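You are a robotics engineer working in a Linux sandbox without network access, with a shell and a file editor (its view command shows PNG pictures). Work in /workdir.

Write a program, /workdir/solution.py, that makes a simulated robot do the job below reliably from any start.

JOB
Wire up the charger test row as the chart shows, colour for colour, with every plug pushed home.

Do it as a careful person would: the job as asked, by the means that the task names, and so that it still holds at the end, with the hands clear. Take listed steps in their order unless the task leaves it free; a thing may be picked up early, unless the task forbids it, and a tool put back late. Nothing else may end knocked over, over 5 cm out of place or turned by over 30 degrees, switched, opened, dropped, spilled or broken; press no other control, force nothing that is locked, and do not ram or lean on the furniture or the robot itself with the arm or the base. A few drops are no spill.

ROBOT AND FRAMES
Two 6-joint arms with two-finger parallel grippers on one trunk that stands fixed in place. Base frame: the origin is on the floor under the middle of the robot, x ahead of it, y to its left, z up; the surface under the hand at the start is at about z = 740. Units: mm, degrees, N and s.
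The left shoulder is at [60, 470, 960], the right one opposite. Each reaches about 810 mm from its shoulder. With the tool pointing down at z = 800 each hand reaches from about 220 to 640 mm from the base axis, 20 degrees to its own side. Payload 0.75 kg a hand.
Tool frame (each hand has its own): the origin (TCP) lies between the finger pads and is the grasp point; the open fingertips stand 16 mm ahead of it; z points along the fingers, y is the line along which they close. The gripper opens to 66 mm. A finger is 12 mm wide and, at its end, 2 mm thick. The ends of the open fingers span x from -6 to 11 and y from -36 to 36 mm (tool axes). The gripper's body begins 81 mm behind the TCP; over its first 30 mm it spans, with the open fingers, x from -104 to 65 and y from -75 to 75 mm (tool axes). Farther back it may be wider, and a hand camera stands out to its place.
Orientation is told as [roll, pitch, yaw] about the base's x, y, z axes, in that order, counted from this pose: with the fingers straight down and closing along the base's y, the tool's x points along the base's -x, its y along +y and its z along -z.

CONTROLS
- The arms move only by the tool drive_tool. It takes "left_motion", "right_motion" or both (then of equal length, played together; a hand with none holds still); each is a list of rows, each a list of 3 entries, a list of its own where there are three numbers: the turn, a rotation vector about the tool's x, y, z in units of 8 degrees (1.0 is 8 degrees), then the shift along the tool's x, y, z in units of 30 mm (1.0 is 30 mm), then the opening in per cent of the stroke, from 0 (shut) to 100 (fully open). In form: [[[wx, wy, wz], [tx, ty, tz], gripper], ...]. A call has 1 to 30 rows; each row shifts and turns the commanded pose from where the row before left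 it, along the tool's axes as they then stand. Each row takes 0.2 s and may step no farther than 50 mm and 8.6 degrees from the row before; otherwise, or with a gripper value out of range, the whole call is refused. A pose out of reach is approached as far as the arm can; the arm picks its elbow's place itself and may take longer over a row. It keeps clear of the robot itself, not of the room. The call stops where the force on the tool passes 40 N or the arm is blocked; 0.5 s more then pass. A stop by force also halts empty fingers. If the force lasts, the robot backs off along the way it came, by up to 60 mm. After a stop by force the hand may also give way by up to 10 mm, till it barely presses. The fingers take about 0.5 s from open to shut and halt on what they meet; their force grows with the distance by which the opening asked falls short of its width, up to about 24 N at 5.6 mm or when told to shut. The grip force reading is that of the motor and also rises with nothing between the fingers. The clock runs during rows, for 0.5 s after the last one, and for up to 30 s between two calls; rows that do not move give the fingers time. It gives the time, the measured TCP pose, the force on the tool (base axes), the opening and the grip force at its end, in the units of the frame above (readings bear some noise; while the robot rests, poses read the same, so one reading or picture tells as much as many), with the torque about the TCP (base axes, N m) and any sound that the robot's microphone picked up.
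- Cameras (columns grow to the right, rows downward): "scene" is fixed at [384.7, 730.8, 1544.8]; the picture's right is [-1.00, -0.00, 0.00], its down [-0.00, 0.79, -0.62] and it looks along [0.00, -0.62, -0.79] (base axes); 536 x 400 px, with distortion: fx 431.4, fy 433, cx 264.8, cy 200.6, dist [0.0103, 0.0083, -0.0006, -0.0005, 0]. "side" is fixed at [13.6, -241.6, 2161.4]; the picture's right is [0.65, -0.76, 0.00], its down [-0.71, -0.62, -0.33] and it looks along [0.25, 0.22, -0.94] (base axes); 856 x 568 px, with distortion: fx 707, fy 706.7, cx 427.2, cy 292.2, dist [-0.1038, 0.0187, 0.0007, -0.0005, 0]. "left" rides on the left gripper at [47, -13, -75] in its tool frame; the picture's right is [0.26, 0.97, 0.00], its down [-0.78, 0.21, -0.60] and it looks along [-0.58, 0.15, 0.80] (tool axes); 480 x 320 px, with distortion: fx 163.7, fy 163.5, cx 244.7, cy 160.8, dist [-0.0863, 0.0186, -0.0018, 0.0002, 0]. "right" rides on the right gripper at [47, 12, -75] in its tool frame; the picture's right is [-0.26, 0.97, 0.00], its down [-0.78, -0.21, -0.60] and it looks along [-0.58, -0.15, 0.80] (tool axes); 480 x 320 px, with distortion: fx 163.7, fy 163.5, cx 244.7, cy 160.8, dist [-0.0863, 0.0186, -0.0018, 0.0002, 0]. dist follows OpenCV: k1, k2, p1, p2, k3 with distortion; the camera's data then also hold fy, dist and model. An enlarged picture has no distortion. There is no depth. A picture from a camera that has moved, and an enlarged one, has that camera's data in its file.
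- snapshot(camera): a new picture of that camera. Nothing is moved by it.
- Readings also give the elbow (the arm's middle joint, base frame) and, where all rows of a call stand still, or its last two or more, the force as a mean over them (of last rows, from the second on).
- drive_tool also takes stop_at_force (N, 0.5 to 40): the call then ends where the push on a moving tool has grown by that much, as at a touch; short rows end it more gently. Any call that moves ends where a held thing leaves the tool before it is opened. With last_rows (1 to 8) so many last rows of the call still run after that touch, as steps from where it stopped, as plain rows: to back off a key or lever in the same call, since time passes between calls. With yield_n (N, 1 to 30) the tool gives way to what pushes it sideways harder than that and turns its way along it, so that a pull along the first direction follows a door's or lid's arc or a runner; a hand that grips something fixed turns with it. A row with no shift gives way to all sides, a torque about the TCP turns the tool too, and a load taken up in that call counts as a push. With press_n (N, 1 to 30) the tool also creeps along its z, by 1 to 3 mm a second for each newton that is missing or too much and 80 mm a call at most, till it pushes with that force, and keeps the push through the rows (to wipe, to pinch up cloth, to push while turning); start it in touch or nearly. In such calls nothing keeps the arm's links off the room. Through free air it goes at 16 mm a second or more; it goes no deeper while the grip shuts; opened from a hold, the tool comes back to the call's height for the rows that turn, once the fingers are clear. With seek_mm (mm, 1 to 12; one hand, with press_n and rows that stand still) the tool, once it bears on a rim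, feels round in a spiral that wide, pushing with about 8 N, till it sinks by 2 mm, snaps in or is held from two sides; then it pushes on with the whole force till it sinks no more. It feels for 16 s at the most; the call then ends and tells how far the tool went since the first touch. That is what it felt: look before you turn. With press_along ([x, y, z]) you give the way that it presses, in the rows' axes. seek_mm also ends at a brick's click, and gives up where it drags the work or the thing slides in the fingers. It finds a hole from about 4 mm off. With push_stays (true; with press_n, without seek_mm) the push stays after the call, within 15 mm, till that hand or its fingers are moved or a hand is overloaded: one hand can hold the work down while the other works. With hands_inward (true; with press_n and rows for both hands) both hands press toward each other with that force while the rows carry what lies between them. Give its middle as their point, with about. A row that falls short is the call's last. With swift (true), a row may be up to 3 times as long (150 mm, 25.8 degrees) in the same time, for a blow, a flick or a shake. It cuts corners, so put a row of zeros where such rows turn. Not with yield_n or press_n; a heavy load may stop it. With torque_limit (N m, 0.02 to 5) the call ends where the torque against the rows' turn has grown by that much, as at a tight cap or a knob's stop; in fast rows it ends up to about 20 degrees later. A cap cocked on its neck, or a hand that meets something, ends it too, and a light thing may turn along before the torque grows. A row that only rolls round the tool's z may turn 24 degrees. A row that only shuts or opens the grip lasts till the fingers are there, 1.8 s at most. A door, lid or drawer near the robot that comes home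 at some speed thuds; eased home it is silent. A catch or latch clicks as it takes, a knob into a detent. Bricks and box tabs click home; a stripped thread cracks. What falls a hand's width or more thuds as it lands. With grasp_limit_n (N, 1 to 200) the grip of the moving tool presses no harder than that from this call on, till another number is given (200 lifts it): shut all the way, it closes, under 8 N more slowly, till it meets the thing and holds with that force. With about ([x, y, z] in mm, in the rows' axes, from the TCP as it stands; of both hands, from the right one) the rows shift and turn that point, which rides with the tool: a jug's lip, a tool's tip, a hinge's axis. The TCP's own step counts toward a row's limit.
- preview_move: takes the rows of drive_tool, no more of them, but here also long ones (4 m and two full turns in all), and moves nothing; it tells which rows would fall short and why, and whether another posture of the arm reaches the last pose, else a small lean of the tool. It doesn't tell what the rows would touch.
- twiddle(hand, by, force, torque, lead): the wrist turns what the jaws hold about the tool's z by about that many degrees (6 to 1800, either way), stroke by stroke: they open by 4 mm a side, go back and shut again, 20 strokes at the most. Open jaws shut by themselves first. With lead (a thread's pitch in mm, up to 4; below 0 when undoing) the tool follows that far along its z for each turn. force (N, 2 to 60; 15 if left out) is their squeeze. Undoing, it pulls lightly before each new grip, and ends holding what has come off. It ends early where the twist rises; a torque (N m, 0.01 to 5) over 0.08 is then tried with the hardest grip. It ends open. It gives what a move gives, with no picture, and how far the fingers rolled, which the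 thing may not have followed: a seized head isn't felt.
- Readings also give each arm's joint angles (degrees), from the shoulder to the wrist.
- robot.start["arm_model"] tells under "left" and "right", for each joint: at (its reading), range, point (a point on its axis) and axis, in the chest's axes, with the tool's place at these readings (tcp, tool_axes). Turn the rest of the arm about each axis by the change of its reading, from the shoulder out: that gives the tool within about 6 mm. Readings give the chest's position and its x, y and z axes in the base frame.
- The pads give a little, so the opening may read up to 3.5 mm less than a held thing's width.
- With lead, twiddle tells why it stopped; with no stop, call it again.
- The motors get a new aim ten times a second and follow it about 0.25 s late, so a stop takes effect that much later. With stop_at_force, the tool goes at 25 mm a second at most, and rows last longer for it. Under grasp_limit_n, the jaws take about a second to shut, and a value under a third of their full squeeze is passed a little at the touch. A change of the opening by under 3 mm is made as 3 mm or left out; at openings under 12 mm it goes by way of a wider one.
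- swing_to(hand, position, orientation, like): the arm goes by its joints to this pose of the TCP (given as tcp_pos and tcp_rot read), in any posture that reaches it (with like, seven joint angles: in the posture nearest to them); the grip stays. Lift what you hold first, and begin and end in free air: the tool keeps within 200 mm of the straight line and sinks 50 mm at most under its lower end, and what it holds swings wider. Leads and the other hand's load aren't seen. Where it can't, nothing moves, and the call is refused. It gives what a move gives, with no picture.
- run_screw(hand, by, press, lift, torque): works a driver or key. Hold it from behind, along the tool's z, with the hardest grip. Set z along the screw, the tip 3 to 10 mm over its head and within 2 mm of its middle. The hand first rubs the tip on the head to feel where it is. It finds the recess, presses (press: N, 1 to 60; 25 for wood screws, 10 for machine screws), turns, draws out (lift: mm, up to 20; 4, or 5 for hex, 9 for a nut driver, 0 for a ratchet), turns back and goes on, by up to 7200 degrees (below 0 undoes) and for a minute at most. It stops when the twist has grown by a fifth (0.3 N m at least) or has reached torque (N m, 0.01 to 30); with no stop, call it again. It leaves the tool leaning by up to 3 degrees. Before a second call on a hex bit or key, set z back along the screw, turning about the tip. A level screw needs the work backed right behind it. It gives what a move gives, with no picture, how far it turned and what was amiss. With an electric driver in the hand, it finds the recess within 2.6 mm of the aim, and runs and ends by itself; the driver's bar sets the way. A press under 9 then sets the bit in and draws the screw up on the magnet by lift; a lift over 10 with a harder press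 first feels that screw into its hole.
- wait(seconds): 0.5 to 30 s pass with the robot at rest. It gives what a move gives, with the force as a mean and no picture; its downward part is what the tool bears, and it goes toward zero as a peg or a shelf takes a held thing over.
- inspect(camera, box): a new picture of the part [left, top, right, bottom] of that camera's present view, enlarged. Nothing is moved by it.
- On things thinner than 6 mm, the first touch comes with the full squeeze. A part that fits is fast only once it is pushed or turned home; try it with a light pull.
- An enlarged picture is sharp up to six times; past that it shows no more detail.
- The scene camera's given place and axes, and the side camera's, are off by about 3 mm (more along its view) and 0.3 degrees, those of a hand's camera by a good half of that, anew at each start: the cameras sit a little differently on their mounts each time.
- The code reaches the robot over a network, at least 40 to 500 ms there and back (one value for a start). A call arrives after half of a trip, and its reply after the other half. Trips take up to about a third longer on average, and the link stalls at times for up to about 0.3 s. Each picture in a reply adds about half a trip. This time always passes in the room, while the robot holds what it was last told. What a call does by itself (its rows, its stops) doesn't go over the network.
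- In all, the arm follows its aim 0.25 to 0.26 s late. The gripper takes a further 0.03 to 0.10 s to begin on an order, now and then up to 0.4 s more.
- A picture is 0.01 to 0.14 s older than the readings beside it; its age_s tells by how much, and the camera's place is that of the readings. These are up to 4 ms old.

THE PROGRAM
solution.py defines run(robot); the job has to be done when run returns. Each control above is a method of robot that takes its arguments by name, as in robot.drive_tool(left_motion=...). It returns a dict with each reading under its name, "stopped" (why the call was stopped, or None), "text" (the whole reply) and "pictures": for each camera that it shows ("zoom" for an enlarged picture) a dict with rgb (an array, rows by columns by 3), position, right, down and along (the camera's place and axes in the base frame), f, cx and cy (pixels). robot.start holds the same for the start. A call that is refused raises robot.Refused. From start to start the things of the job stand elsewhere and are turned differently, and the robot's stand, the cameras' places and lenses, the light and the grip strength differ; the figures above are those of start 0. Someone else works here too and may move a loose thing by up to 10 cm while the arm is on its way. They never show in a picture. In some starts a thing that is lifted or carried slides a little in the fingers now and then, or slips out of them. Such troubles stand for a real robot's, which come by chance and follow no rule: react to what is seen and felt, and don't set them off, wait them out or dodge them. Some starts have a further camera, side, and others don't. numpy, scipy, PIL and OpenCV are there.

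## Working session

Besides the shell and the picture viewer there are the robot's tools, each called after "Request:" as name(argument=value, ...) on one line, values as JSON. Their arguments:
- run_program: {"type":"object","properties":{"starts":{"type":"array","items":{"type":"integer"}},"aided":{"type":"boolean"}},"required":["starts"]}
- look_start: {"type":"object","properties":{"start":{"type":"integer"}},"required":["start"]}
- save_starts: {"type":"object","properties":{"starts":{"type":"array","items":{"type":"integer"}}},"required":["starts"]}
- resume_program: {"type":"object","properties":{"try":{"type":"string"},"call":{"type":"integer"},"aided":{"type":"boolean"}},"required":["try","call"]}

Start 0 reads:
time: 0.0
left_tcp_pos: [273.5, 96.2, 1069.8]
left_tcp_rot: [0.5, 0.3, -0.1]
left_ft_force: [-0.7, 0.5, 0.3]
left_moment: [0.01, 0.01, -0.03]
left_opening: 65.9
left_grip_force: 0.0
left_joint angles: [60.2, 14.9, 0.0, 68.4, 0.1, 97.4, 60.1]
left_elbow: [127.0, 352.9, 1235.1]
right_tcp_pos: [270.8, -103.5, 1072.9]
right_tcp_rot: [-0.7, 0.4, 0.1]
right_ft_force: [-1.1, -0.5, -0.9]
right_moment: [0.03, -0.03, -0.02]
right_opening: 65.9
right_grip_force: 0.1
right_joint angles: [60.1, 13.4, 0.0, 70.0, 0.0, 97.4, 59.9]
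right_elbow: [123.1, -360.0, 1237.7]
chest position: [-0.0, 0.0, 960.1]
chest axes: [[1.0, 0.0, 0.0], [0.0, 1.0, 0.0], [0.0, 0.0, 1.0]]
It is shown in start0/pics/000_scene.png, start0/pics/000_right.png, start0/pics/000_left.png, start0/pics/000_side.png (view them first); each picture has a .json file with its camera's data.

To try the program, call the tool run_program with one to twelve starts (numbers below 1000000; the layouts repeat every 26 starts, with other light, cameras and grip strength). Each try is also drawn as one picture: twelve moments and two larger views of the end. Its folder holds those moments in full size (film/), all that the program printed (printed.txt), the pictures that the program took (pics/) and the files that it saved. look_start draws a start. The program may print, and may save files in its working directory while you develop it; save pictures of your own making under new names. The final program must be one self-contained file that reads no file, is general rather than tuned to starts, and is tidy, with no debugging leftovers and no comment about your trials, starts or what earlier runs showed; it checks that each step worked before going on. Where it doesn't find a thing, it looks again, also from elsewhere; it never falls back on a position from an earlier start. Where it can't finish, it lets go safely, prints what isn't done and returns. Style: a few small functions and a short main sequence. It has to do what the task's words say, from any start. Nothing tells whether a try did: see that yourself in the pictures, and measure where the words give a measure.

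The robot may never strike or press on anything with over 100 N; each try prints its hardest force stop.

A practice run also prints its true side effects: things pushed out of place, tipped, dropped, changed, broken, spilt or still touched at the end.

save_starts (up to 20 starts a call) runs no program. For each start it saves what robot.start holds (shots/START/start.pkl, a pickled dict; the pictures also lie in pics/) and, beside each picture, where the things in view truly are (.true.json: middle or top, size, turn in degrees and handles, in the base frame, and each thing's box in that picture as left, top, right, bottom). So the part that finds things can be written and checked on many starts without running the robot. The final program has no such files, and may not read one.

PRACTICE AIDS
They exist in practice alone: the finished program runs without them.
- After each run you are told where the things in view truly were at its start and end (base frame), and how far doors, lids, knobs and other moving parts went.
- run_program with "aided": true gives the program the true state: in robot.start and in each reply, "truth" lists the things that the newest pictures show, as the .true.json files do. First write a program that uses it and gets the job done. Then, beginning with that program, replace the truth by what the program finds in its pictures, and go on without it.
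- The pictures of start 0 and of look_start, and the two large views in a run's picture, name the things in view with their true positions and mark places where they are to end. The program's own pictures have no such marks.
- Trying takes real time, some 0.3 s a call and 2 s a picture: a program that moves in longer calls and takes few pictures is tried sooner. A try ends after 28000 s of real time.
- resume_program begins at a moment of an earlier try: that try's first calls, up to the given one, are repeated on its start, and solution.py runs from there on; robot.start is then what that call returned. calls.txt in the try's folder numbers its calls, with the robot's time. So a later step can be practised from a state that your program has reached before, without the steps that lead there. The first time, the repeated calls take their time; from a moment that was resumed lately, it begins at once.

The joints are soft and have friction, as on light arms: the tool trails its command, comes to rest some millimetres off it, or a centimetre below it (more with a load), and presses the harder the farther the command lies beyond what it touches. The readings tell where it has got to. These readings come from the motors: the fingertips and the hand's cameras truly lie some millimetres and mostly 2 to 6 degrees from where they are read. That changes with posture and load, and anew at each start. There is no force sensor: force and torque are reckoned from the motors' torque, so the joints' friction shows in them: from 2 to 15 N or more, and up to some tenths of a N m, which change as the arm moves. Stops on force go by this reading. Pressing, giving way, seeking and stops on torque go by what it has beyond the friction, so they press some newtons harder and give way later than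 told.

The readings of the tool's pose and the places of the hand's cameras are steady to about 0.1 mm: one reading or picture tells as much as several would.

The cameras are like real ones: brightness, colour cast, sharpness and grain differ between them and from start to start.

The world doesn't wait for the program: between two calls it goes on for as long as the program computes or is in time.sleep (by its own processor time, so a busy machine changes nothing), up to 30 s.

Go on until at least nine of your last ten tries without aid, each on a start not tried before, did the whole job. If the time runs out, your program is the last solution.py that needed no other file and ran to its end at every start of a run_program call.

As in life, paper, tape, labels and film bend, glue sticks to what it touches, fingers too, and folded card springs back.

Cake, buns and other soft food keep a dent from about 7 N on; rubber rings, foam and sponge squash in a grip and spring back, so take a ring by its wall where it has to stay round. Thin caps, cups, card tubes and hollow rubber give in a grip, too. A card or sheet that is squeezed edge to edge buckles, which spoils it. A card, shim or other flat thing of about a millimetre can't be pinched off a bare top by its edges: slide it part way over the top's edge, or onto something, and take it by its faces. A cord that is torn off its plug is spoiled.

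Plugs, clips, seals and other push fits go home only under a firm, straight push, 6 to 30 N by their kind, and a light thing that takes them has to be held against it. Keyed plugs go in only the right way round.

```bash
cd /workdir; ls -laR . | head -50; for f in start0/pics/*.json; do echo $f; cat $f; echo; done; nproc; free -g; python3 -c "import cv2, scipy, numpy; print(cv2.__version__, scipy.__version__, numpy.__version__)"
```

```text
.:
total 16
drwxr-xr-x  4 agent agent 4096 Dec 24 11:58 .
drwxr-xr-x 22 root  root  4096 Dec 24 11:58 ..
drwxr-xr-x  2 agent agent 4096 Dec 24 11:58 pics
drwxr-xr-x  3 agent agent 4096 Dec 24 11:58 start0

./pics:
total 8
drwxr-xr-x 2 agent agent 4096 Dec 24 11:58 .
drwxr-xr-x 4 agent agent 4096 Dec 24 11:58 ..

./start0:
total 12
drwxr-xr-x 3 agent agent 4096 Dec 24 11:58 .
drwxr-xr-x 4 agent agent 4096 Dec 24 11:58 ..
drwxr-xr-x 2 agent agent 4096 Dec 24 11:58 pics

./start0/pics:
total 1464
drwxr-xr-x 2 agent agent   4096 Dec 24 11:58 .
drwxr-xr-x 3 agent agent   4096 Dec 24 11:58 ..
-rw-r--r-- 1 agent agent    274 Jan  1  1970 000_left.json
-rw-r--r-- 1 agent agent 227548 Jan  1  1970 000_left.png
-rw-r--r-- 1 agent agent    276 Jan  1  1970 000_right.json
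-rw-r--r-- 1 agent agent 226329 Jan  1  1970 000_right.png
-rw-r--r-- 1 agent agent    273 Jan  1  1970 000_scene.json
-rw-r--r-- 1 agent agent 339392 Jan  1  1970 000_scene.png
-rw-r--r-- 1 agent agent    275 Jan  1  1970 000_side.json
-rw-r--r-- 1 agent agent 675371 Jan  1  1970 000_side.png
start0/pics/000_left.json
{"position": [226.1, 82.9, 1145.3], "right": [-0.2535, 0.9672, 0.0114], "down": [0.7797, 0.1974, 0.5941], "along": [0.5725, 0.1595, -0.8042], "f": 163.7, "cx": 244.7, "cy": 160.8, "fy": 163.5, "dist": [-0.0863, 0.0186, -0.0018, 0.0002, 0], "model": "radial", "age_s": 0.044}
start0/pics/000_right.json
{"position": [223.5, -89.8, 1146.6], "right": [0.2551, 0.9669, -0.0121], "down": [0.7797, -0.1983, 0.594], "along": [0.5718, -0.1609, -0.8044], "f": 163.7, "cx": 244.7, "cy": 160.8, "fy": 163.5, "dist": [-0.0863, 0.0186, -0.0018, 0.0002, 0], "model": "radial", "age_s": 0.036}
start0/pics/000_scene.json
{"position": [384.7, 730.8, 1544.8], "right": [-1.0, -0.0002, 0.0], "down": [-0.0002, 0.7867, -0.6174], "along": [0.0001, -0.6174, -0.7867], "f": 431.4, "cx": 264.8, "cy": 200.6, "fy": 433.0, "dist": [0.0103, 0.0083, -0.0006, -0.0005, 0], "model": "radial", "age_s": 0.108}
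start0/pics/000_side.json
{"position": [13.6, -241.6, 2161.4], "right": [0.6547, -0.7559, 0.0], "down": [-0.7136, -0.6181, -0.3297], "along": [0.2492, 0.2159, -0.9441], "f": 707.0, "cx": 427.2, "cy": 292.2, "fy": 706.7, "dist": [-0.1038, 0.0187, 0.0007, -0.0005, 0], "model": "radial", "age_s": 0.068}
2
               total        used        free      shared  buff/cache   available
Mem:               3           0           3           0           0           3
Swap:              0           0           0
4.12.0 1.16.1 2.3.5
```

View /workdir/start0/pics/000_scene.png

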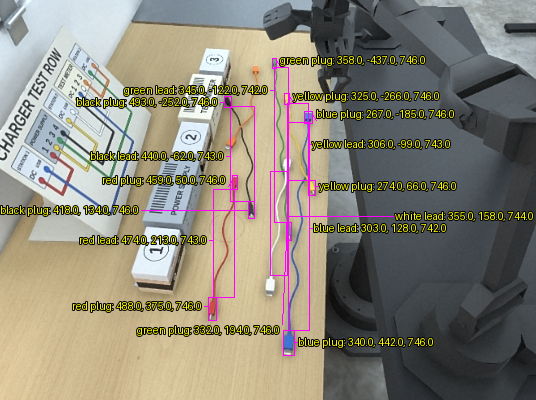

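View /workdir/start0/pics/000_right.png

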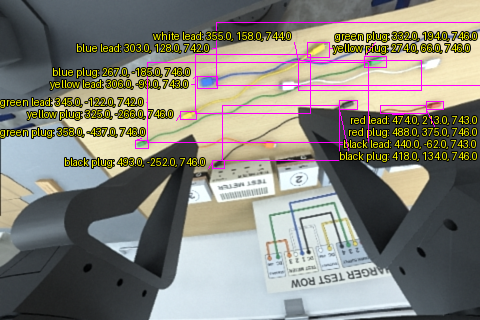

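View /workdir/start0/pics/000_left.png

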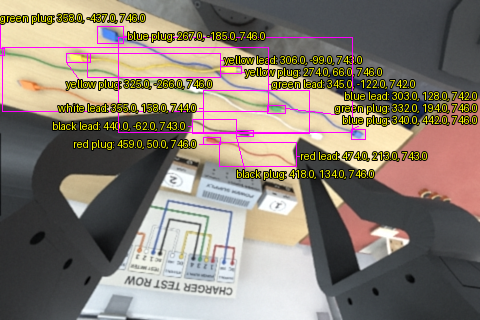

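View /workdir/start0/pics/000_side.png

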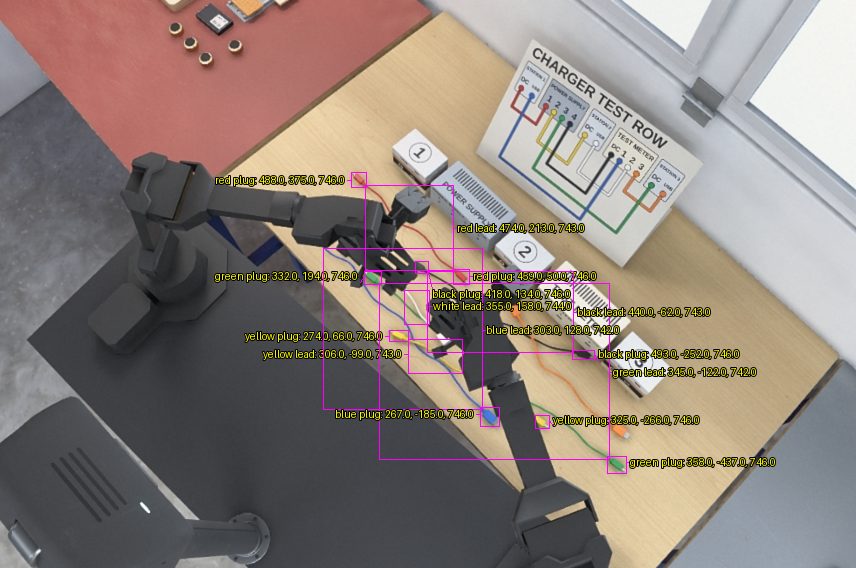

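Request:
save_starts(starts=[0,1,2,3,4,5,6,7,8,9,10,11,12])

```text
shots/0: start.pkl, pics/000_scene.true.json, pics/000_right.true.json, pics/000_left.true.json, pics/000_side.true.json
shots/1: start.pkl, pics/000_scene.true.json, pics/000_right.true.json, pics/000_left.true.json, pics/000_side.true.json
shots/2: start.pkl, pics/000_scene.true.json, pics/000_right.true.json, pics/000_left.true.json, pics/000_side.true.json
shots/3: start.pkl, pics/000_scene.true.json, pics/000_right.true.json, pics/000_left.true.json, pics/000_side.true.json
shots/4: start.pkl, pics/000_scene.true.json, pics/000_right.true.json, pics/000_left.true.json, pics/000_side.true.json
shots/5: start.pkl, pics/000_scene.true.json, pics/000_right.true.json, pics/000_left.true.json, pics/000_side.true.json
shots/6: start.pkl, pics/000_scene.true.json, pics/000_right.true.json, pics/000_left.true.json, pics/000_side.true.json
shots/7: start.pkl, pics/000_scene.true.json, pics/000_right.true.json, pics/000_left.true.json, pics/000_side.true.json
shots/8: start.pkl, pics/000_scene.true.json, pics/000_right.true.json, pics/000_left.true.json, pics/000_side.true.json
shots/9: start.pkl, pics/000_scene.true.json, pics/000_right.true.json, pics/000_left.true.json, pics/000_side.true.json
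shots/10: start.pkl, pics/000_scene.true.json, pics/000_right.true.json, pics/000_left.true.json, pics/000_side.true.json
shots/11: start.pkl, pics/000_scene.true.json, pics/000_right.true.json, pics/000_left.true.json, pics/000_side.true.json
shots/12: start.pkl, pics/000_scene.true.json, pics/000_right.true.json, pics/000_left.true.json, pics/000_side.true.json
```

Request:
save_starts(starts=[13,14,15,16,17,18,19,20,21,22,23,24,25])

```text
shots/13: start.pkl, pics/000_scene.true.json, pics/000_right.true.json, pics/000_left.true.json, pics/000_side.true.json
shots/14: start.pkl, pics/000_scene.true.json, pics/000_right.true.json, pics/000_left.true.json, pics/000_side.true.json
shots/15: start.pkl, pics/000_scene.true.json, pics/000_right.true.json, pics/000_left.true.json, pics/000_side.true.json
shots/16: start.pkl, pics/000_scene.true.json, pics/000_right.true.json, pics/000_left.true.json, pics/000_side.true.json
shots/17: start.pkl, pics/000_scene.true.json, pics/000_right.true.json, pics/000_left.true.json, pics/000_side.true.json
shots/18: start.pkl, pics/000_scene.true.json, pics/000_right.true.json, pics/000_left.true.json, pics/000_side.true.json
shots/19: start.pkl, pics/000_scene.true.json, pics/000_right.true.json, pics/000_left.true.json, pics/000_side.true.json
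shots/20: start.pkl, pics/000_scene.true.json, pics/000_right.true.json, pics/000_left.true.json, pics/000_side.true.json
shots/21: start.pkl, pics/000_scene.true.json, pics/000_right.true.json, pics/000_left.true.json, pics/000_side.true.json
shots/22: start.pkl, pics/000_scene.true.json, pics/000_right.true.json, pics/000_left.true.json, pics/000_side.true.json
shots/23: start.pkl, pics/000_scene.true.json, pics/000_right.true.json, pics/000_left.true.json, pics/000_side.true.json
shots/24: start.pkl, pics/000_scene.true.json, pics/000_right.true.json, pics/000_left.true.json, pics/000_side.true.json
shots/25: start.pkl, pics/000_scene.true.json, pics/000_right.true.json, pics/000_left.true.json, pics/000_side.true.json
```

```bash
cd /workdir; ls -R shots/0; cat shots/0/pics/000_scene.true.json; echo; python3 -c "
import pickle
s=pickle.load(open('shots/0/start.pkl','rb'))
for k,v in s.items():
    if k!='pictures': print(k, v)
for k,v in s['pictures'].items(): print(k, {a:(b if a!='rgb' else b.shape) for a,b in v.items()})
"
```

```text
shots/0:
pics
start.pkl

shots/0/pics:
000_left.json
000_left.png
000_left.true.json
000_right.json
000_right.png
000_right.true.json
000_scene.json
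000_scene.png
000_scene.true.json
000_side.json
000_side.png
000_side.true.json
{"time_s": 0.0, "things": [{"name": "red lead", "centre": [474.0, 213.0, 743.0], "corners": [[461.0, 71.0, 746.0], [461.0, 71.0, 746.0], [486.0, 354.0, 746.0], [486.0, 354.0, 746.0]], "top_z": 746.0, "box": [213, 189, 234, 297]}, {"name": "red plug", "centre": [488.0, 375.0, 746.0], "size": [12.0, 12.0, 46.0], "yaw": -5.0, "tilt": 90, "foot_top_z": [740.0, 752.0], "box": [208, 297, 216, 320]}, {"name": "red plug", "centre": [459.0, 50.0, 746.0], "size": [12.0, 12.0, 46.0], "yaw": 175.0, "tilt": 90, "foot_top_z": [740.0, 752.0], "box": [232, 175, 237, 189]}, {"name": "yellow lead", "centre": [306.0, -99.0, 743.0], "corners": [[279.0, 46.0, 747.0], [324.0, -245.0, 746.0], [324.0, -245.0, 746.0], [279.0, 46.0, 747.0]], "top_z": 747.0, "box": [287, 103, 308, 180]}, {"name": "yellow plug", "centre": [274.0, 66.0, 746.0], "size": [12.0, 12.0, 46.0], "yaw": 13.0, "tilt": 89, "foot_top_z": [740.0, 753.0], "box": [308, 180, 315, 195]}, {"name": "yellow plug", "centre": [325.0, -266.0, 746.0], "size": [12.0, 12.0, 46.0], "yaw": -176.0, "tilt": 90, "foot_top_z": [740.0, 752.0], "box": [284, 93, 289, 104]}, {"name": "green lead", "centre": [345.0, -122.0, 742.0], "corners": [[333.0, 173.0, 746.0], [357.0, -417.0, 746.0], [357.0, -417.0, 746.0], [333.0, 173.0, 746.0]], "top_z": 746.0, "box": [274, 67, 288, 222]}, {"name": "green plug", "centre": [332.0, 194.0, 746.0], "size": [12.0, 12.0, 46.0], "yaw": 2.0, "tilt": 90, "foot_top_z": [740.0, 752.0], "box": [286, 222, 291, 240]}, {"name": "green plug", "centre": [358.0, -437.0, 746.0], "size": [12.0, 12.0, 46.0], "yaw": -178.0, "tilt": 90, "foot_top_z": [740.0, 752.0], "box": [272, 58, 276, 68]}, {"name": "black lead", "centre": [440.0, -62.0, 743.0], "corners":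 [[419.0, 113.0, 746.0], [485.0, -233.0, 746.0], [485.0, -233.0, 746.0], [419.0, 113.0, 746.0]], "top_z": 746.0, "box": [230, 106, 254, 201]}, {"name": "black plug", "centre": [418.0, 134.0, 746.0], "size": [12.0, 12.0, 46.0], "yaw": 5.0, "tilt": 90, "foot_top_z": [740.0, 752.0], "box": [248, 201, 254, 218]}, {"name": "black plug", "centre": [493.0, -252.0, 746.0], "size": [12.0, 12.0, 46.0], "yaw": -157.0, "tilt": 90, "foot_top_z": [740.0, 752.0], "box": [224, 96, 231, 107]}, {"name": "blue lead", "centre": [303.0, 128.0, 742.0], "corners": [[269.0, -164.0, 746.0], [269.0, -164.0, 746.0], [337.0, 421.0, 746.0], [337.0, 421.0, 746.0]], "top_z": 746.0, "box": [288, 122, 309, 330]}, {"name": "blue plug", "centre": [340.0, 442.0, 746.0], "size": [18.0, 12.0, 45.0], "yaw": -7.0, "tilt": 90, "foot_top_z": [740.0, 752.0], "box": [283, 330, 294, 355]}, {"name": "blue plug", "centre": [267.0, -185.0, 746.0], "size": [18.0, 12.0, 45.0], "yaw": 173.0, "tilt": 90, "foot_top_z": [740.0, 752.0], "box": [304, 111, 312, 123]}, {"name": "white lead", "centre": [355.0, 158.0, 744.0], "corners": [[334.0, 12.0, 747.0], [334.0, 12.0, 747.0], [372.0, 305.0, 746.0], [372.0, 305.0, 746.0]], "top_z": 747.0, "box": [270, 171, 287, 275]}]}
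stopped None
text time: 0.0
left_tcp_pos: [273.5, 96.2, 1069.8]
left_tcp_rot: [0.5, 0.3, -0.1]
left_ft_force: [-0.7, 0.5, 0.3]
left_moment: [0.01, 0.01, -0.03]
left_opening: 65.9
left_grip_force: 0.0
left_joint angles: [60.2, 14.9, 0.0, 68.4, 0.1, 97.4, 60.1]
left_elbow: [127.0, 352.9, 1235.1]
right_tcp_pos: [270.8, -103.5, 1072.9]
right_tcp_rot: [-0.7, 0.4, 0.1]
right_ft_force: [-1.1, -0.5, -0.9]
right_moment: [0.03, -0.03, -0.02]
right_opening: 65.9
right_grip_force: 0.1
right_joint angles: [60.1, 13.4, 0.0, 70.0, 0.0, 97.4, 59.9]
right_elbow: [123.1, -360.0, 1237.7]
chest position: [-0.0, 0.0, 960.1]
chest axes: [[1.0, 0.0, 0.0], [0.0, 1.0, 0.0], [0.0, 0.0, 1.0]]
time 0.0
left_tcp_pos [273.5, 96.2, 1069.8]
left_tcp_rot [0.5, 0.3, -0.1]
left_ft_force [-0.7, 0.5, 0.3]
left_moment [0.01, 0.01, -0.03]
left_opening 65.9
left_grip_force 0.0
left_joint angles [60.2, 14.9, 0.0, 68.4, 0.1, 97.4, 60.1]
left_elbow [127.0, 352.9, 1235.1]
right_tcp_pos [270.8, -103.5, 1072.9]
right_tcp_rot [-0.7, 0.4, 0.1]
right_ft_force [-1.1, -0.5, -0.9]
right_moment [0.03, -0.03, -0.02]
right_opening 65.9
right_grip_force 0.1
right_joint angles [60.1, 13.4, 0.0, 70.0, 0.0, 97.4, 59.9]
right_elbow [123.1, -360.0, 1237.7]
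chest position [-0.0, 0.0, 960.1]
chest axes [[1.0, 0.0, 0.0], [0.0, 1.0, 0.0], [0.0, 0.0, 1.0]]
arm_model {'left': {'at': [60.23, 14.9, 0.0, 68.4, 0.07, 97.36, 60.12], 'range': [[-175.0, 175.0], [-104.0, 70.0], [0.0, 0.0], [2.0, 178.0], [-175.0, 175.0], [-105.0, 126.0], [-175.0, 175.0]], 'point': [[60.0, 470.0, -48.1], [60.0, 470.0, 0.0], [60.0, 470.0, 0.0], [126.9, 353.1, 274.6], [225.5, 180.7, 297.9], [274.8, 94.5, 309.6], [274.1, 95.5, 204.9]], 'axis': [[0.0, 0.0, -1.0], [0.868, 0.4966, 0.0], [0.0, 0.0, 0.0], [0.868, 0.4966, 0.0], [-0.4932, 0.8621, -0.1167], [0.8681, 0.4964, -0.0012], [0.0068, -0.0094, 0.9999]], 'slides': [False, False, False, False, False, False, False], 'tcp': [273.5, 96.3, 109.9], 'tool_axes': [[-1.0, 0.0012, 0.006], [0.0012, 1.0, 0.0094], [-0.006, 0.0094, -0.9999]]}, 'right': {'at': [60.09, 13.37, 0.0, 70.03, 0.02, 97.36, 59.95], 'range': [[-175.0, 175.0], [-104.0, 70.0], [0.0, 0.0], [2.0, 178.0], [-175.0, 175.0], [-105.0, 126.0], [-175.0, 175.0]], 'point': [[60.0, -470.0, -48.0], [60.0, -470.0, 0.0], [60.0, -470.0, 0.0], [123.5, -359.6, 278.1], [222.6, -187.4, 301.1], [272.1, -101.3, 312.5], [271.4, -102.5, 207.8]], 'axis': [[0.0, 0.0, 1.0], [-0.8668, 0.4986, 0.0], [0.0, 0.0, 0.0], [-0.8668, 0.4986, 0.0], [0.4953, 0.8611, 0.1148], [-0.8668, 0.4986, 0.0004], [-0.007, -0.0114, -0.9999]], 'slides': [False, False, False, False, False, False, False], 'tcp': [270.8, -103.6, 112.8], 'tool_axes': [[-1.0, -0.0017, 0.0062], [-0.0018, 0.9999, -0.0114], [-0.0062, -0.0114, -0.9999]]}}
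scene {'position': array([ 384.7,  730.8, 1544.8]), 'right': array([-1.e+00, -2.e-04,  0.e+00]), 'down': array([-2.000e-04,  7.867e-01, -6.174e-01]), 'along': array([ 1.000e-04, -6.174e-01, -7.867e-01]), 'f': 431.4, 'cx': 264.8, 'cy': 200.6, 'fy': 433.0, 'dist': array([ 0.0103,  0.0083, -0.0006, -0.0005,  0.    ]), 'model': 'radial', 'age_s': 0.108, 'rgb': (400, 536, 3)}
right {'position': array([ 223.5,  -89.8, 1146.6]), 'right': array([ 0.2551,  0.9669, -0.0121]), 'down': array([ 0.7797, -0.1983,  0.594 ]), 'along': array([ 0.5718, -0.1609, -0.8044]), 'f': 163.7, 'cx': 244.7, 'cy': 160.8, 'fy': 163.5, 'dist': array([-0.0863,  0.0186, -0.0018,  0.0002,  0.    ]), 'model': 'radial', 'age_s': 0.036, 'rgb': (320, 480, 3)}
left {'position': array([ 226.1,   82.9, 1145.3]), 'right': array([-0.2535,  0.9672,  0.0114]), 'down': array([0.7797, 0.1974, 0.5941]), 'along': array([ 0.5725,  0.1595, -0.8042]), 'f': 163.7, 'cx': 244.7, 'cy': 160.8, 'fy': 163.5, 'dist': array([-0.0863,  0.0186, -0.0018,  0.0002,  0.    ]), 'model': 'radial', 'age_s': 0.044, 'rgb': (320, 480, 3)}
side {'position': array([  13.6, -241.6, 2161.4]), 'right': array([ 0.6547, -0.7559,  0.    ]), 'down': array([-0.7136, -0.6181, -0.3297]), 'along': array([ 0.2492,  0.2159, -0.9441]), 'f': 707.0, 'cx': 427.2, 'cy': 292.2, 'fy': 706.7, 'dist': array([-0.1038,  0.0187,  0.0007, -0.0005,  0.    ]), 'model': 'radial', 'age_s': 0.068, 'rgb': (568, 856, 3)}
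```

```bash
cd /workdir; python3 -c "
import pickle, cv2, numpy as np
for g in range(0,26,6):
    ims=[]
    for i in range(g,min(g+6,26)):
        s=pickle.load(open(f'shots/{i}/start.pkl','rb'))
        print(i, {k:(v['rgb'].shape, v['position'], v['f']) for k,v in s['pictures'].items() if k in ('scene','side')}, s['chest position'])
        im=s['pictures']['scene']['rgb'][:,:,::-1].copy()
        im=cv2.resize(im,(536,400))
        cv2.putText(im,str(i),(5,390),0,1,(0,0,255),2)
        ims.append(im)
    while len(ims)<6: ims.append(np.zeros_like(ims[0]))
    cv2.imwrite(f'm_scene{g}.png',np.vstack([np.hstack(ims[:3]),np.hstack(ims[3:])]))
"; cat shots/0/pics/000_side.true.json | python3 -c "
import json,sys
for t in json.load(sys.stdin)['things']: print(t)"
```

```text
0 {'scene': ((400, 536, 3), array([ 384.7,  730.8, 1544.8]), 431.4), 'side': ((568, 856, 3), array([  13.6, -241.6, 2161.4]), 707.0)} [-0.0, 0.0, 960.1]
1 {'scene': ((400, 536, 3), array([ 453.9, -727.8, 1505.6]), 363.1), 'side': ((568, 856, 3), array([  61.9, 1313.3, 1962.5]), 707.0)} [-0.1, 0.0, 959.9]
2 {'scene': ((400, 536, 3), array([ 315.8,  773.9, 1462.7]), 430.4), 'side': ((568, 856, 3), array([ 138.9,  267.4, 1809.7]), 484.5)} [0.0, 0.1, 960.1]
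3 {'scene': ((400, 536, 3), array([  -7.3, -898.8, 1139.8]), 480.5), 'side': ((568, 856, 3), array([ 589.9, -200.3, 1825.5]), 485.2)} [0.1, -0.1, 960.2]
4 {'scene': ((400, 536, 3), array([ 231. ,  812.7, 1402.6]), 463.4), 'side': ((568, 856, 3), array([ 547. ,  -38.1, 1868. ]), 523.2)} [0.0, 0.1, 960.1]
5 {'scene': ((400, 536, 3), array([ 487.9, 1127.3, 1686.6]), 528.6), 'side': ((568, 856, 3), array([ 273.4,  188.3, 1870.4]), 557.7)} [0.0, 0.1, 959.9]
6 {'scene': ((400, 536, 3), array([ 220.2,  729.7, 1461.5]), 478.1), 'side': ((568, 856, 3), array([-156.7,  -48.3, 2150.6]), 707.0)} [-0.1, -0.0, 959.9]
7 {'scene': ((400, 536, 3), array([ 105.8, -888.1, 1084.9]), 493.9), 'side': ((568, 856, 3), array([ 196.5,   70.7, 1908.8]), 608.3)} [0.2, -0.1, 960.2]
8 {'scene': ((400, 536, 3), array([ 309.9,  803.2, 1462.9]), 440.0), 'side': ((568, 856, 3), array([ 177.6,  410.3, 2172. ]), 675.6)} [0.1, -0.2, 960.2]
9 {'scene': ((400, 536, 3), array([ 632.5,  860.6, 1450.6]), 433.0), 'side': ((568, 856, 3), array([ -10. ,  254. , 2169.6]), 707.0)} [0.2, 0.1, 960.0]
10 {'scene': ((400, 536, 3), array([ 232.4,  332.2, 1848.2]), 377.1), 'side': ((568, 856, 3), array([ 539.9,  -71.7, 2188.6]), 707.0)} [-0.1, -0.0, 959.9]
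11 {'scene': ((400, 536, 3), array([ 306.7, 1018.2, 1073.9]), 484.4), 'side': ((568, 856, 3), array([ 571.8,  -71.1, 1858.4]), 589.4)} [-0.0, -0.1, 960.0]
12 {'scene': ((400, 536, 3), array([  92.9, 1152.4, 1567. ]), 528.6), 'side': ((568, 856, 3), array([ 279.7,  334.5, 1854.2]), 478.3)} [-0.1, 0.0, 960.0]
13 {'scene': ((400, 536, 3), array([ -11., -815., 1307.]), 478.0), 'side': ((568, 856, 3), array([ 138. ,  -48.8, 1852.8]), 602.0)} [-0.0, 0.1, 960.0]
14 {'scene': ((400, 536, 3), array([ 237.7, -645.2, 1509.2]), 380.6), 'side': ((568, 856, 3), array([ 150.9,  244.7, 2204.5]), 707.0)} [0.0, -0.1, 960.0]
15 {'scene': ((400, 536, 3), array([ 552.6,  480.5, 1695.6]), 471.4), 'side': ((568, 856, 3), array([  82.4,  252. , 2177.1]), 681.6)} [-0.0, -0.0, 959.9]
16 {'scene': ((400, 536, 3), array([  -2.6, -880.1, 1396.9]), 467.9), 'side': ((568, 856, 3), array([ 180.8,  104.8, 1887.6]), 596.4)} [0.1, 0.0, 960.0]
17 {'scene': ((400, 536, 3), array([ 328.9,  794.2, 1486.3]), 437.4), 'side': ((568, 856, 3), array([ 111.8,  240.6, 2223.4]), 707.0)} [0.0, -0.1, 959.8]
18 {'scene': ((400, 536, 3), array([ 590.2,  637.4, 1478. ]), 457.5), 'side': ((568, 856, 3), array([ 201.7,  158.9, 1815.2]), 558.1)} [-0.0, 0.1, 960.0]
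19 {'scene': ((400, 536, 3), array([ 567.8,  503. , 1709.9]), 442.1), 'side': ((568, 856, 3), array([  65.9,   40.4, 1854.3]), 597.8)} [0.2, 0.0, 959.9]
20 {'scene': ((400, 536, 3), array([ 264.9,  639. , 1497.8]), 469.7), 'side': ((568, 856, 3), array([-104.4, -118.4, 2165.4]), 707.0)} [0.0, -0.2, 959.9]
21 {'scene': ((400, 536, 3), array([ 244.9,  689.3, 1630.6]), 464.3), 'side': ((568, 856, 3), array([ 519.6,  179.2, 1862.4]), 634.3)} [-0.2, -0.1, 960.1]
22 {'scene': ((400, 536, 3), array([  58.5,  798.1, 1406.4]), 441.8), 'side': ((568, 856, 3), array([-230.4, 1374.3, 1789.9]), 707.0)} [-0.0, -0.0, 960.1]
23 {'scene': ((400, 536, 3), array([ 366. ,  754.6, 1450.6]), 410.0), 'side': ((568, 856, 3), array([ 142.1,  171.6, 1839.8]), 607.1)} [0.0, 0.0, 960.1]
24 {'scene': ((400, 536, 3), array([ 651. ,  641.8, 1592.8]), 447.3), 'side': ((568, 856, 3), array([ -71.8,   98.9, 2169.1]), 707.0)} [-0.1, 0.2, 959.9]
25 {'scene': ((400, 536, 3), array([ 423.6,  744.1, 1448.6]), 466.4), 'side': ((568, 856, 3), array([ 174.4,  277.2, 1779.4]), 614.5)} [0.1, 0.0, 959.9]
{'name': 'red lead', 'centre': [474.0, 213.0, 743.0], 'corners': [[461.0, 71.0, 746.0], [461.0, 71.0, 746.0], [486.0, 354.0, 746.0], [486.0, 354.0, 746.0]], 'top_z': 746.0, 'box': [365, 185, 453, 270]}
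{'name': 'red plug', 'centre': [488.0, 375.0, 746.0], 'size': [12.0, 12.0, 46.0], 'yaw': -5.0, 'tilt': 90, 'foot_top_z': [740.0, 752.0], 'box': [351, 172, 366, 187]}
{'name': 'red plug', 'centre': [459.0, 50.0, 746.0], 'size': [12.0, 12.0, 46.0], 'yaw': 175.0, 'tilt': 90, 'foot_top_z': [740.0, 752.0], 'box': [453, 269, 469, 284]}
{'name': 'yellow lead', 'centre': [306.0, -99.0, 743.0], 'corners': [[279.0, 46.0, 747.0], [324.0, -245.0, 746.0], [324.0, -245.0, 746.0], [279.0, 46.0, 747.0]], 'top_z': 747.0, 'box': [408, 339, 462, 373]}
{'name': 'yellow plug', 'centre': [274.0, 66.0, 746.0], 'size': [12.0, 12.0, 46.0], 'yaw': 13.0, 'tilt': 89, 'foot_top_z': [740.0, 753.0], 'box': [389, 330, 408, 341]}
{'name': 'yellow plug', 'centre': [325.0, -266.0, 746.0], 'size': [12.0, 12.0, 46.0], 'yaw': -176.0, 'tilt': 90, 'foot_top_z': [740.0, 752.0], 'box': [535, 415, 549, 428]}
{'name': 'green lead', 'centre': [345.0, -122.0, 742.0], 'corners': [[333.0, 173.0, 746.0], [357.0, -417.0, 746.0], [357.0, -417.0, 746.0], [333.0, 173.0, 746.0]], 'top_z': 746.0, 'box': [379, 283, 609, 459]}
{'name': 'green plug', 'centre': [332.0, 194.0, 746.0], 'size': [12.0, 12.0, 46.0], 'yaw': 2.0, 'tilt': 90, 'foot_top_z': [740.0, 752.0], 'box': [364, 271, 381, 284]}
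{'name': 'green plug', 'centre': [358.0, -437.0, 746.0], 'size': [12.0, 12.0, 46.0], 'yaw': -178.0, 'tilt': 90, 'foot_top_z': [740.0, 752.0], 'box': [607, 456, 626, 473]}
{'name': 'black lead', 'centre': [440.0, -62.0, 743.0], 'corners': [[419.0, 113.0, 746.0], [485.0, -233.0, 746.0], [485.0, -233.0, 746.0], [419.0, 113.0, 746.0]], 'top_z': 746.0, 'box': [427, 271, 573, 352]}
{'name': 'black plug', 'centre': [418.0, 134.0, 746.0], 'size': [12.0, 12.0, 46.0], 'yaw': 5.0, 'tilt': 90, 'foot_top_z': [740.0, 752.0], 'box': [415, 261, 428, 273]}
{'name': 'black plug', 'centre': [493.0, -252.0, 746.0], 'size': [12.0, 12.0, 46.0], 'yaw': -157.0, 'tilt': 90, 'foot_top_z': [740.0, 752.0], 'box': [572, 350, 594, 359]}
{'name': 'blue lead', 'centre': [303.0, 128.0, 742.0], 'corners': [[269.0, -164.0, 746.0], [269.0, -164.0, 746.0], [337.0, 421.0, 746.0], [337.0, 421.0, 746.0]], 'top_z': 746.0, 'box': [323, 248, 482, 409]}
{'name': 'blue plug', 'centre': [340.0, 442.0, 746.0], 'size': [18.0, 12.0, 45.0], 'yaw': -7.0, 'tilt': 90, 'foot_top_z': [740.0, 752.0]}
{'name': 'blue plug', 'centre': [267.0, -185.0, 746.0], 'size': [18.0, 12.0, 45.0], 'yaw': 173.0, 'tilt': 90, 'foot_top_z': [740.0, 752.0], 'box': [480, 407, 499, 426]}
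{'name': 'white lead', 'centre': [355.0, 158.0, 744.0], 'corners': [[334.0, 12.0, 747.0], [334.0, 12.0, 747.0], [372.0, 305.0, 746.0], [372.0, 305.0, 746.0]], 'top_z': 747.0, 'box': [404, 290, 429, 324]}
```

View /workdir/m_scene0.png

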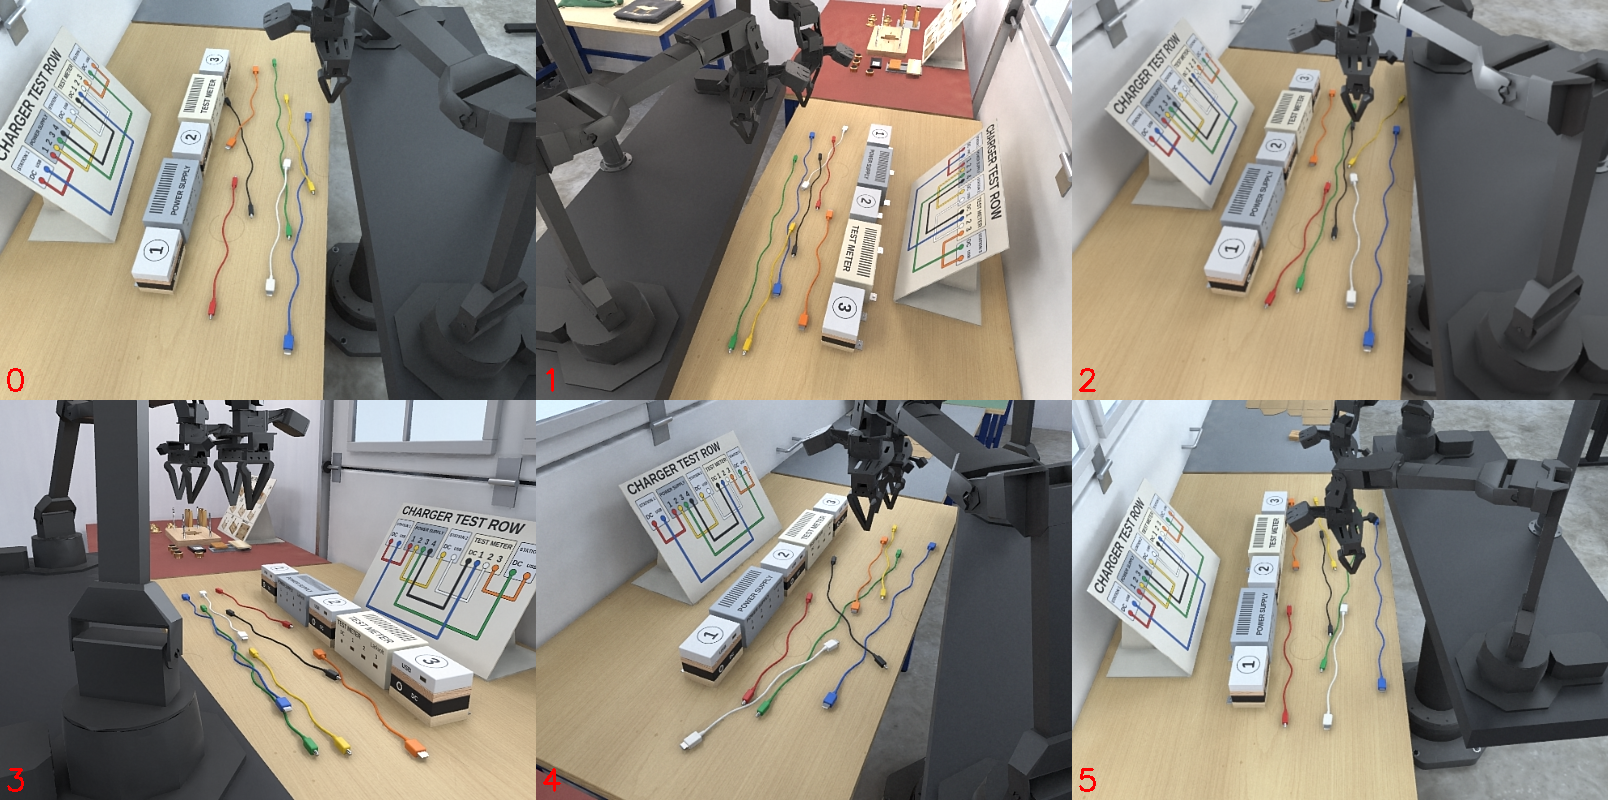

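View /workdir/m_scene6.png

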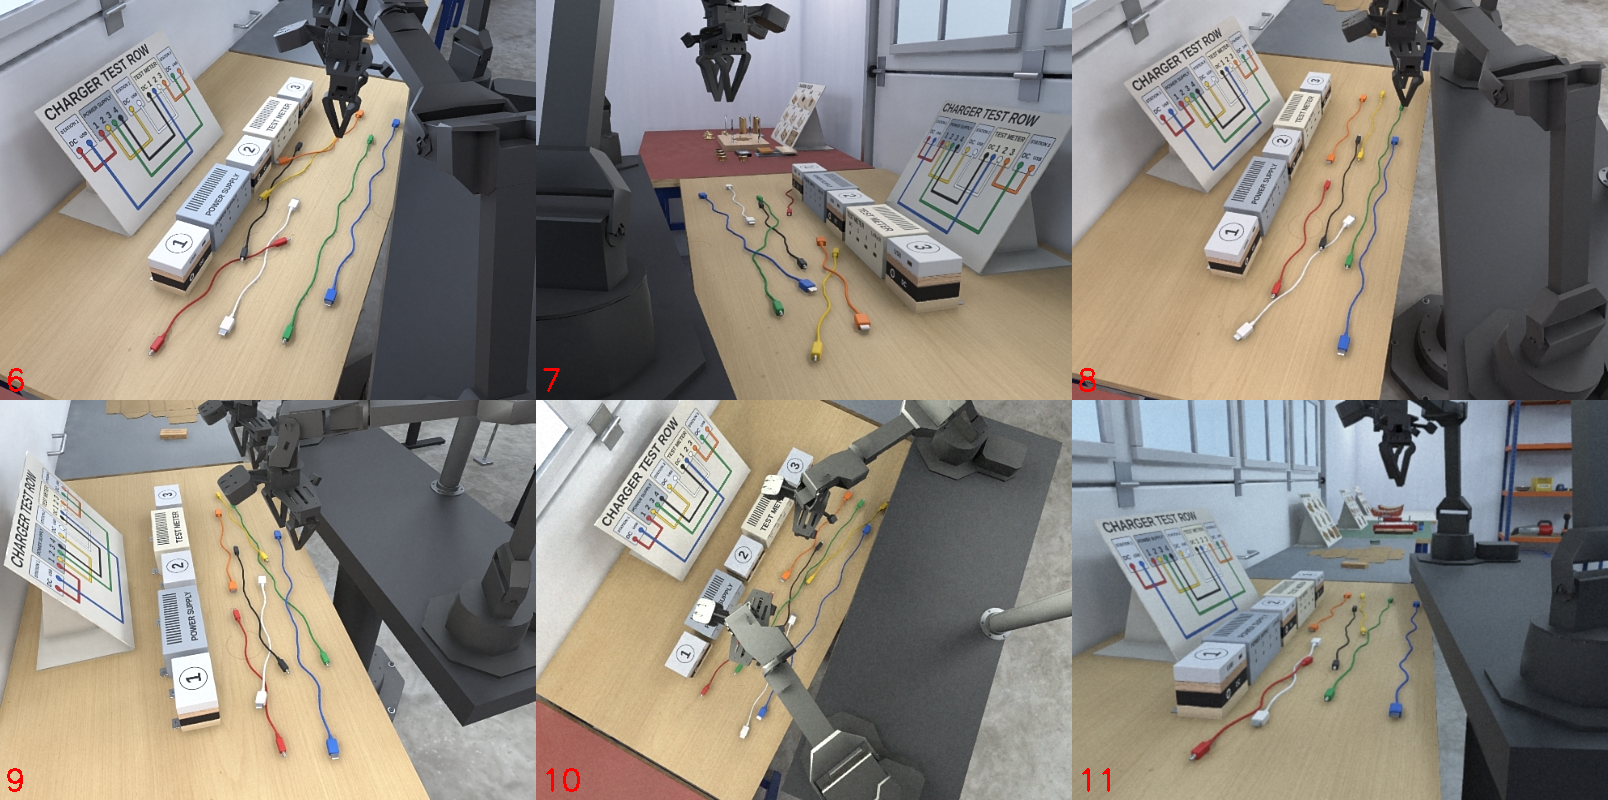

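View /workdir/m_scene12.png

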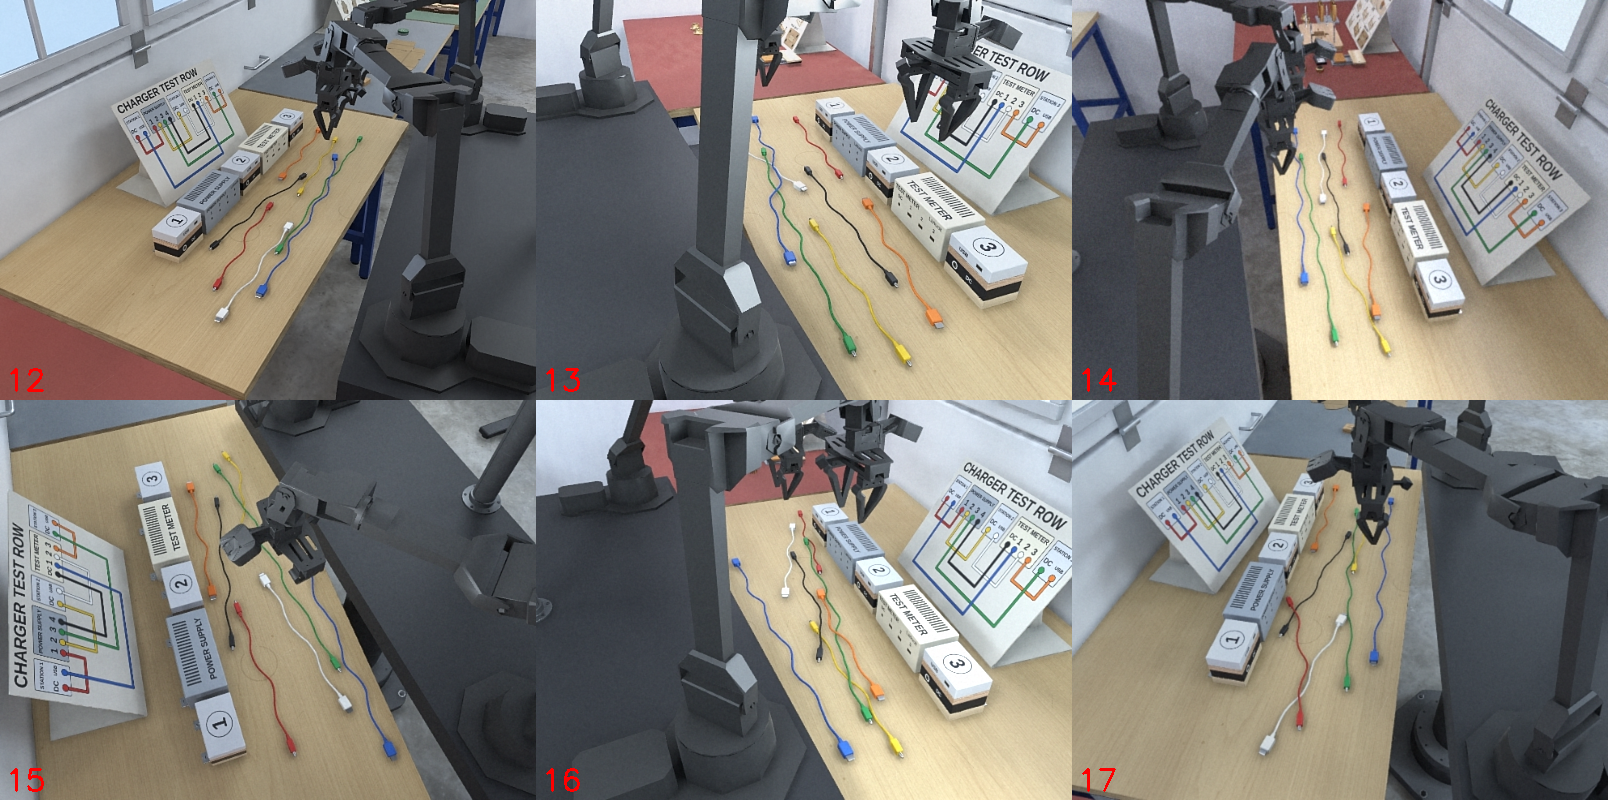

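View /workdir/m_scene18.png

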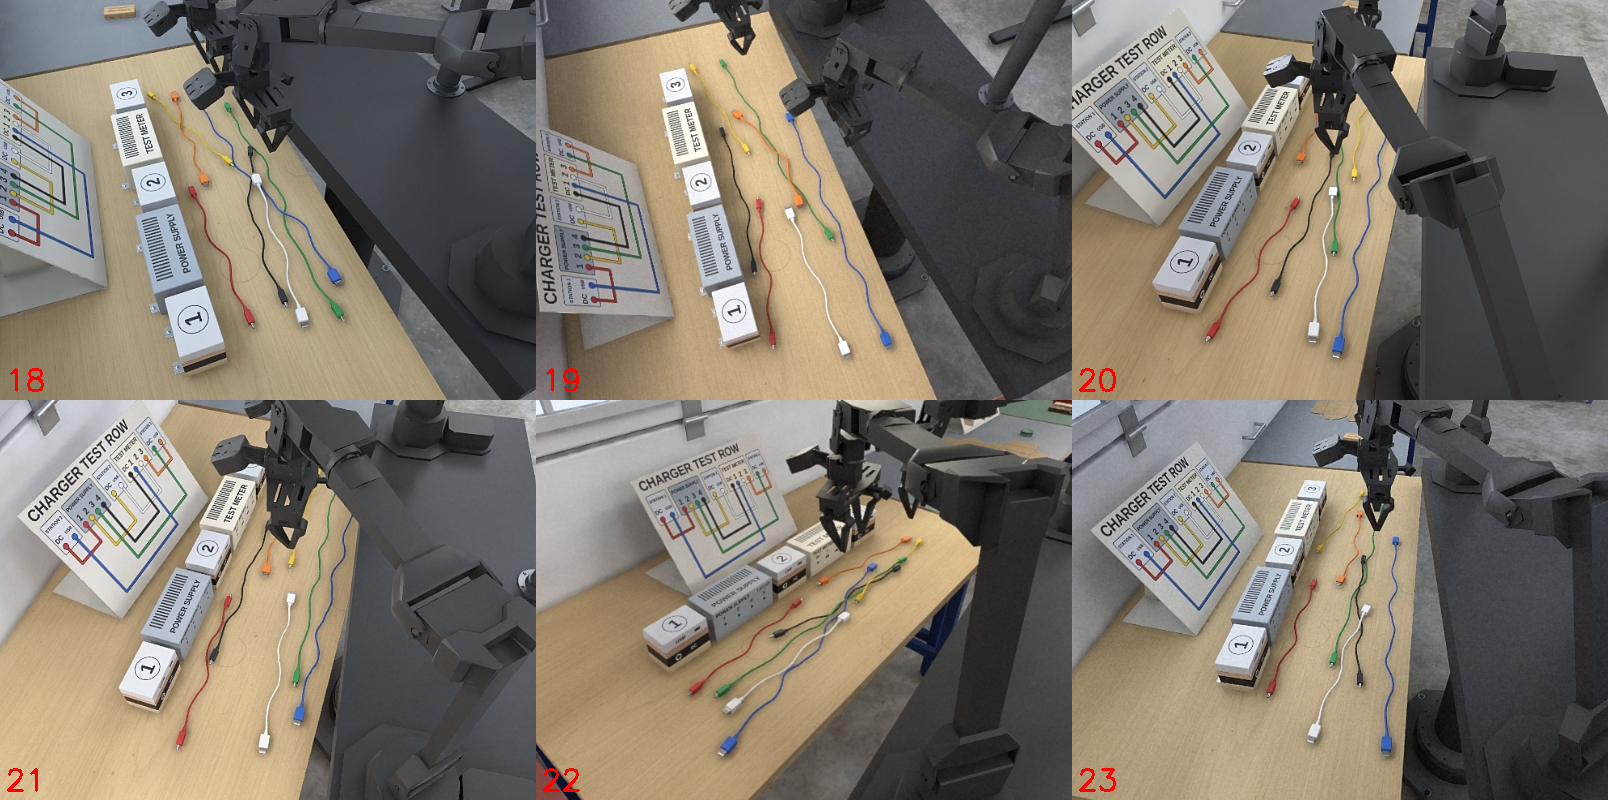

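```bash
cd /workdir; cat > solution.py <<'EOF'
import numpy as np, pickle
def run(robot):
    s=robot.start
    print(s.get('truth'))
    r=robot.inspect(camera='scene', box=[90,30,230,130]); print(r['text']); print({k:(v if k!='rgb' else v.shape) for k,v in r['pictures']['zoom'].items()})
    r=robot.inspect(camera='scene', box=[380,90,536,250])
    r=robot.inspect(camera='scene', box=[250,150,380,250])
    r=robot.inspect(camera='scene', box=[320,190,480,330])
    r=robot.inspect(camera='scene', box=[240,270,440,380]); print(r.get('truth'))
    r=robot.inspect(camera='side', box=[300,100,600,300]); print(r.get('truth'))
    r=robot.snapshot(camera='left'); print(r['text']); print(r.keys())
    r=robot.drive_tool(left_motion=[[[0,0,0],[0,0,1],100]]); print(r['text']); print(r.keys(), r['pictures'].keys())
    print([m for m in dir(robot) if not m.startswith('_')])
EOF
```

```text
(no output)
```

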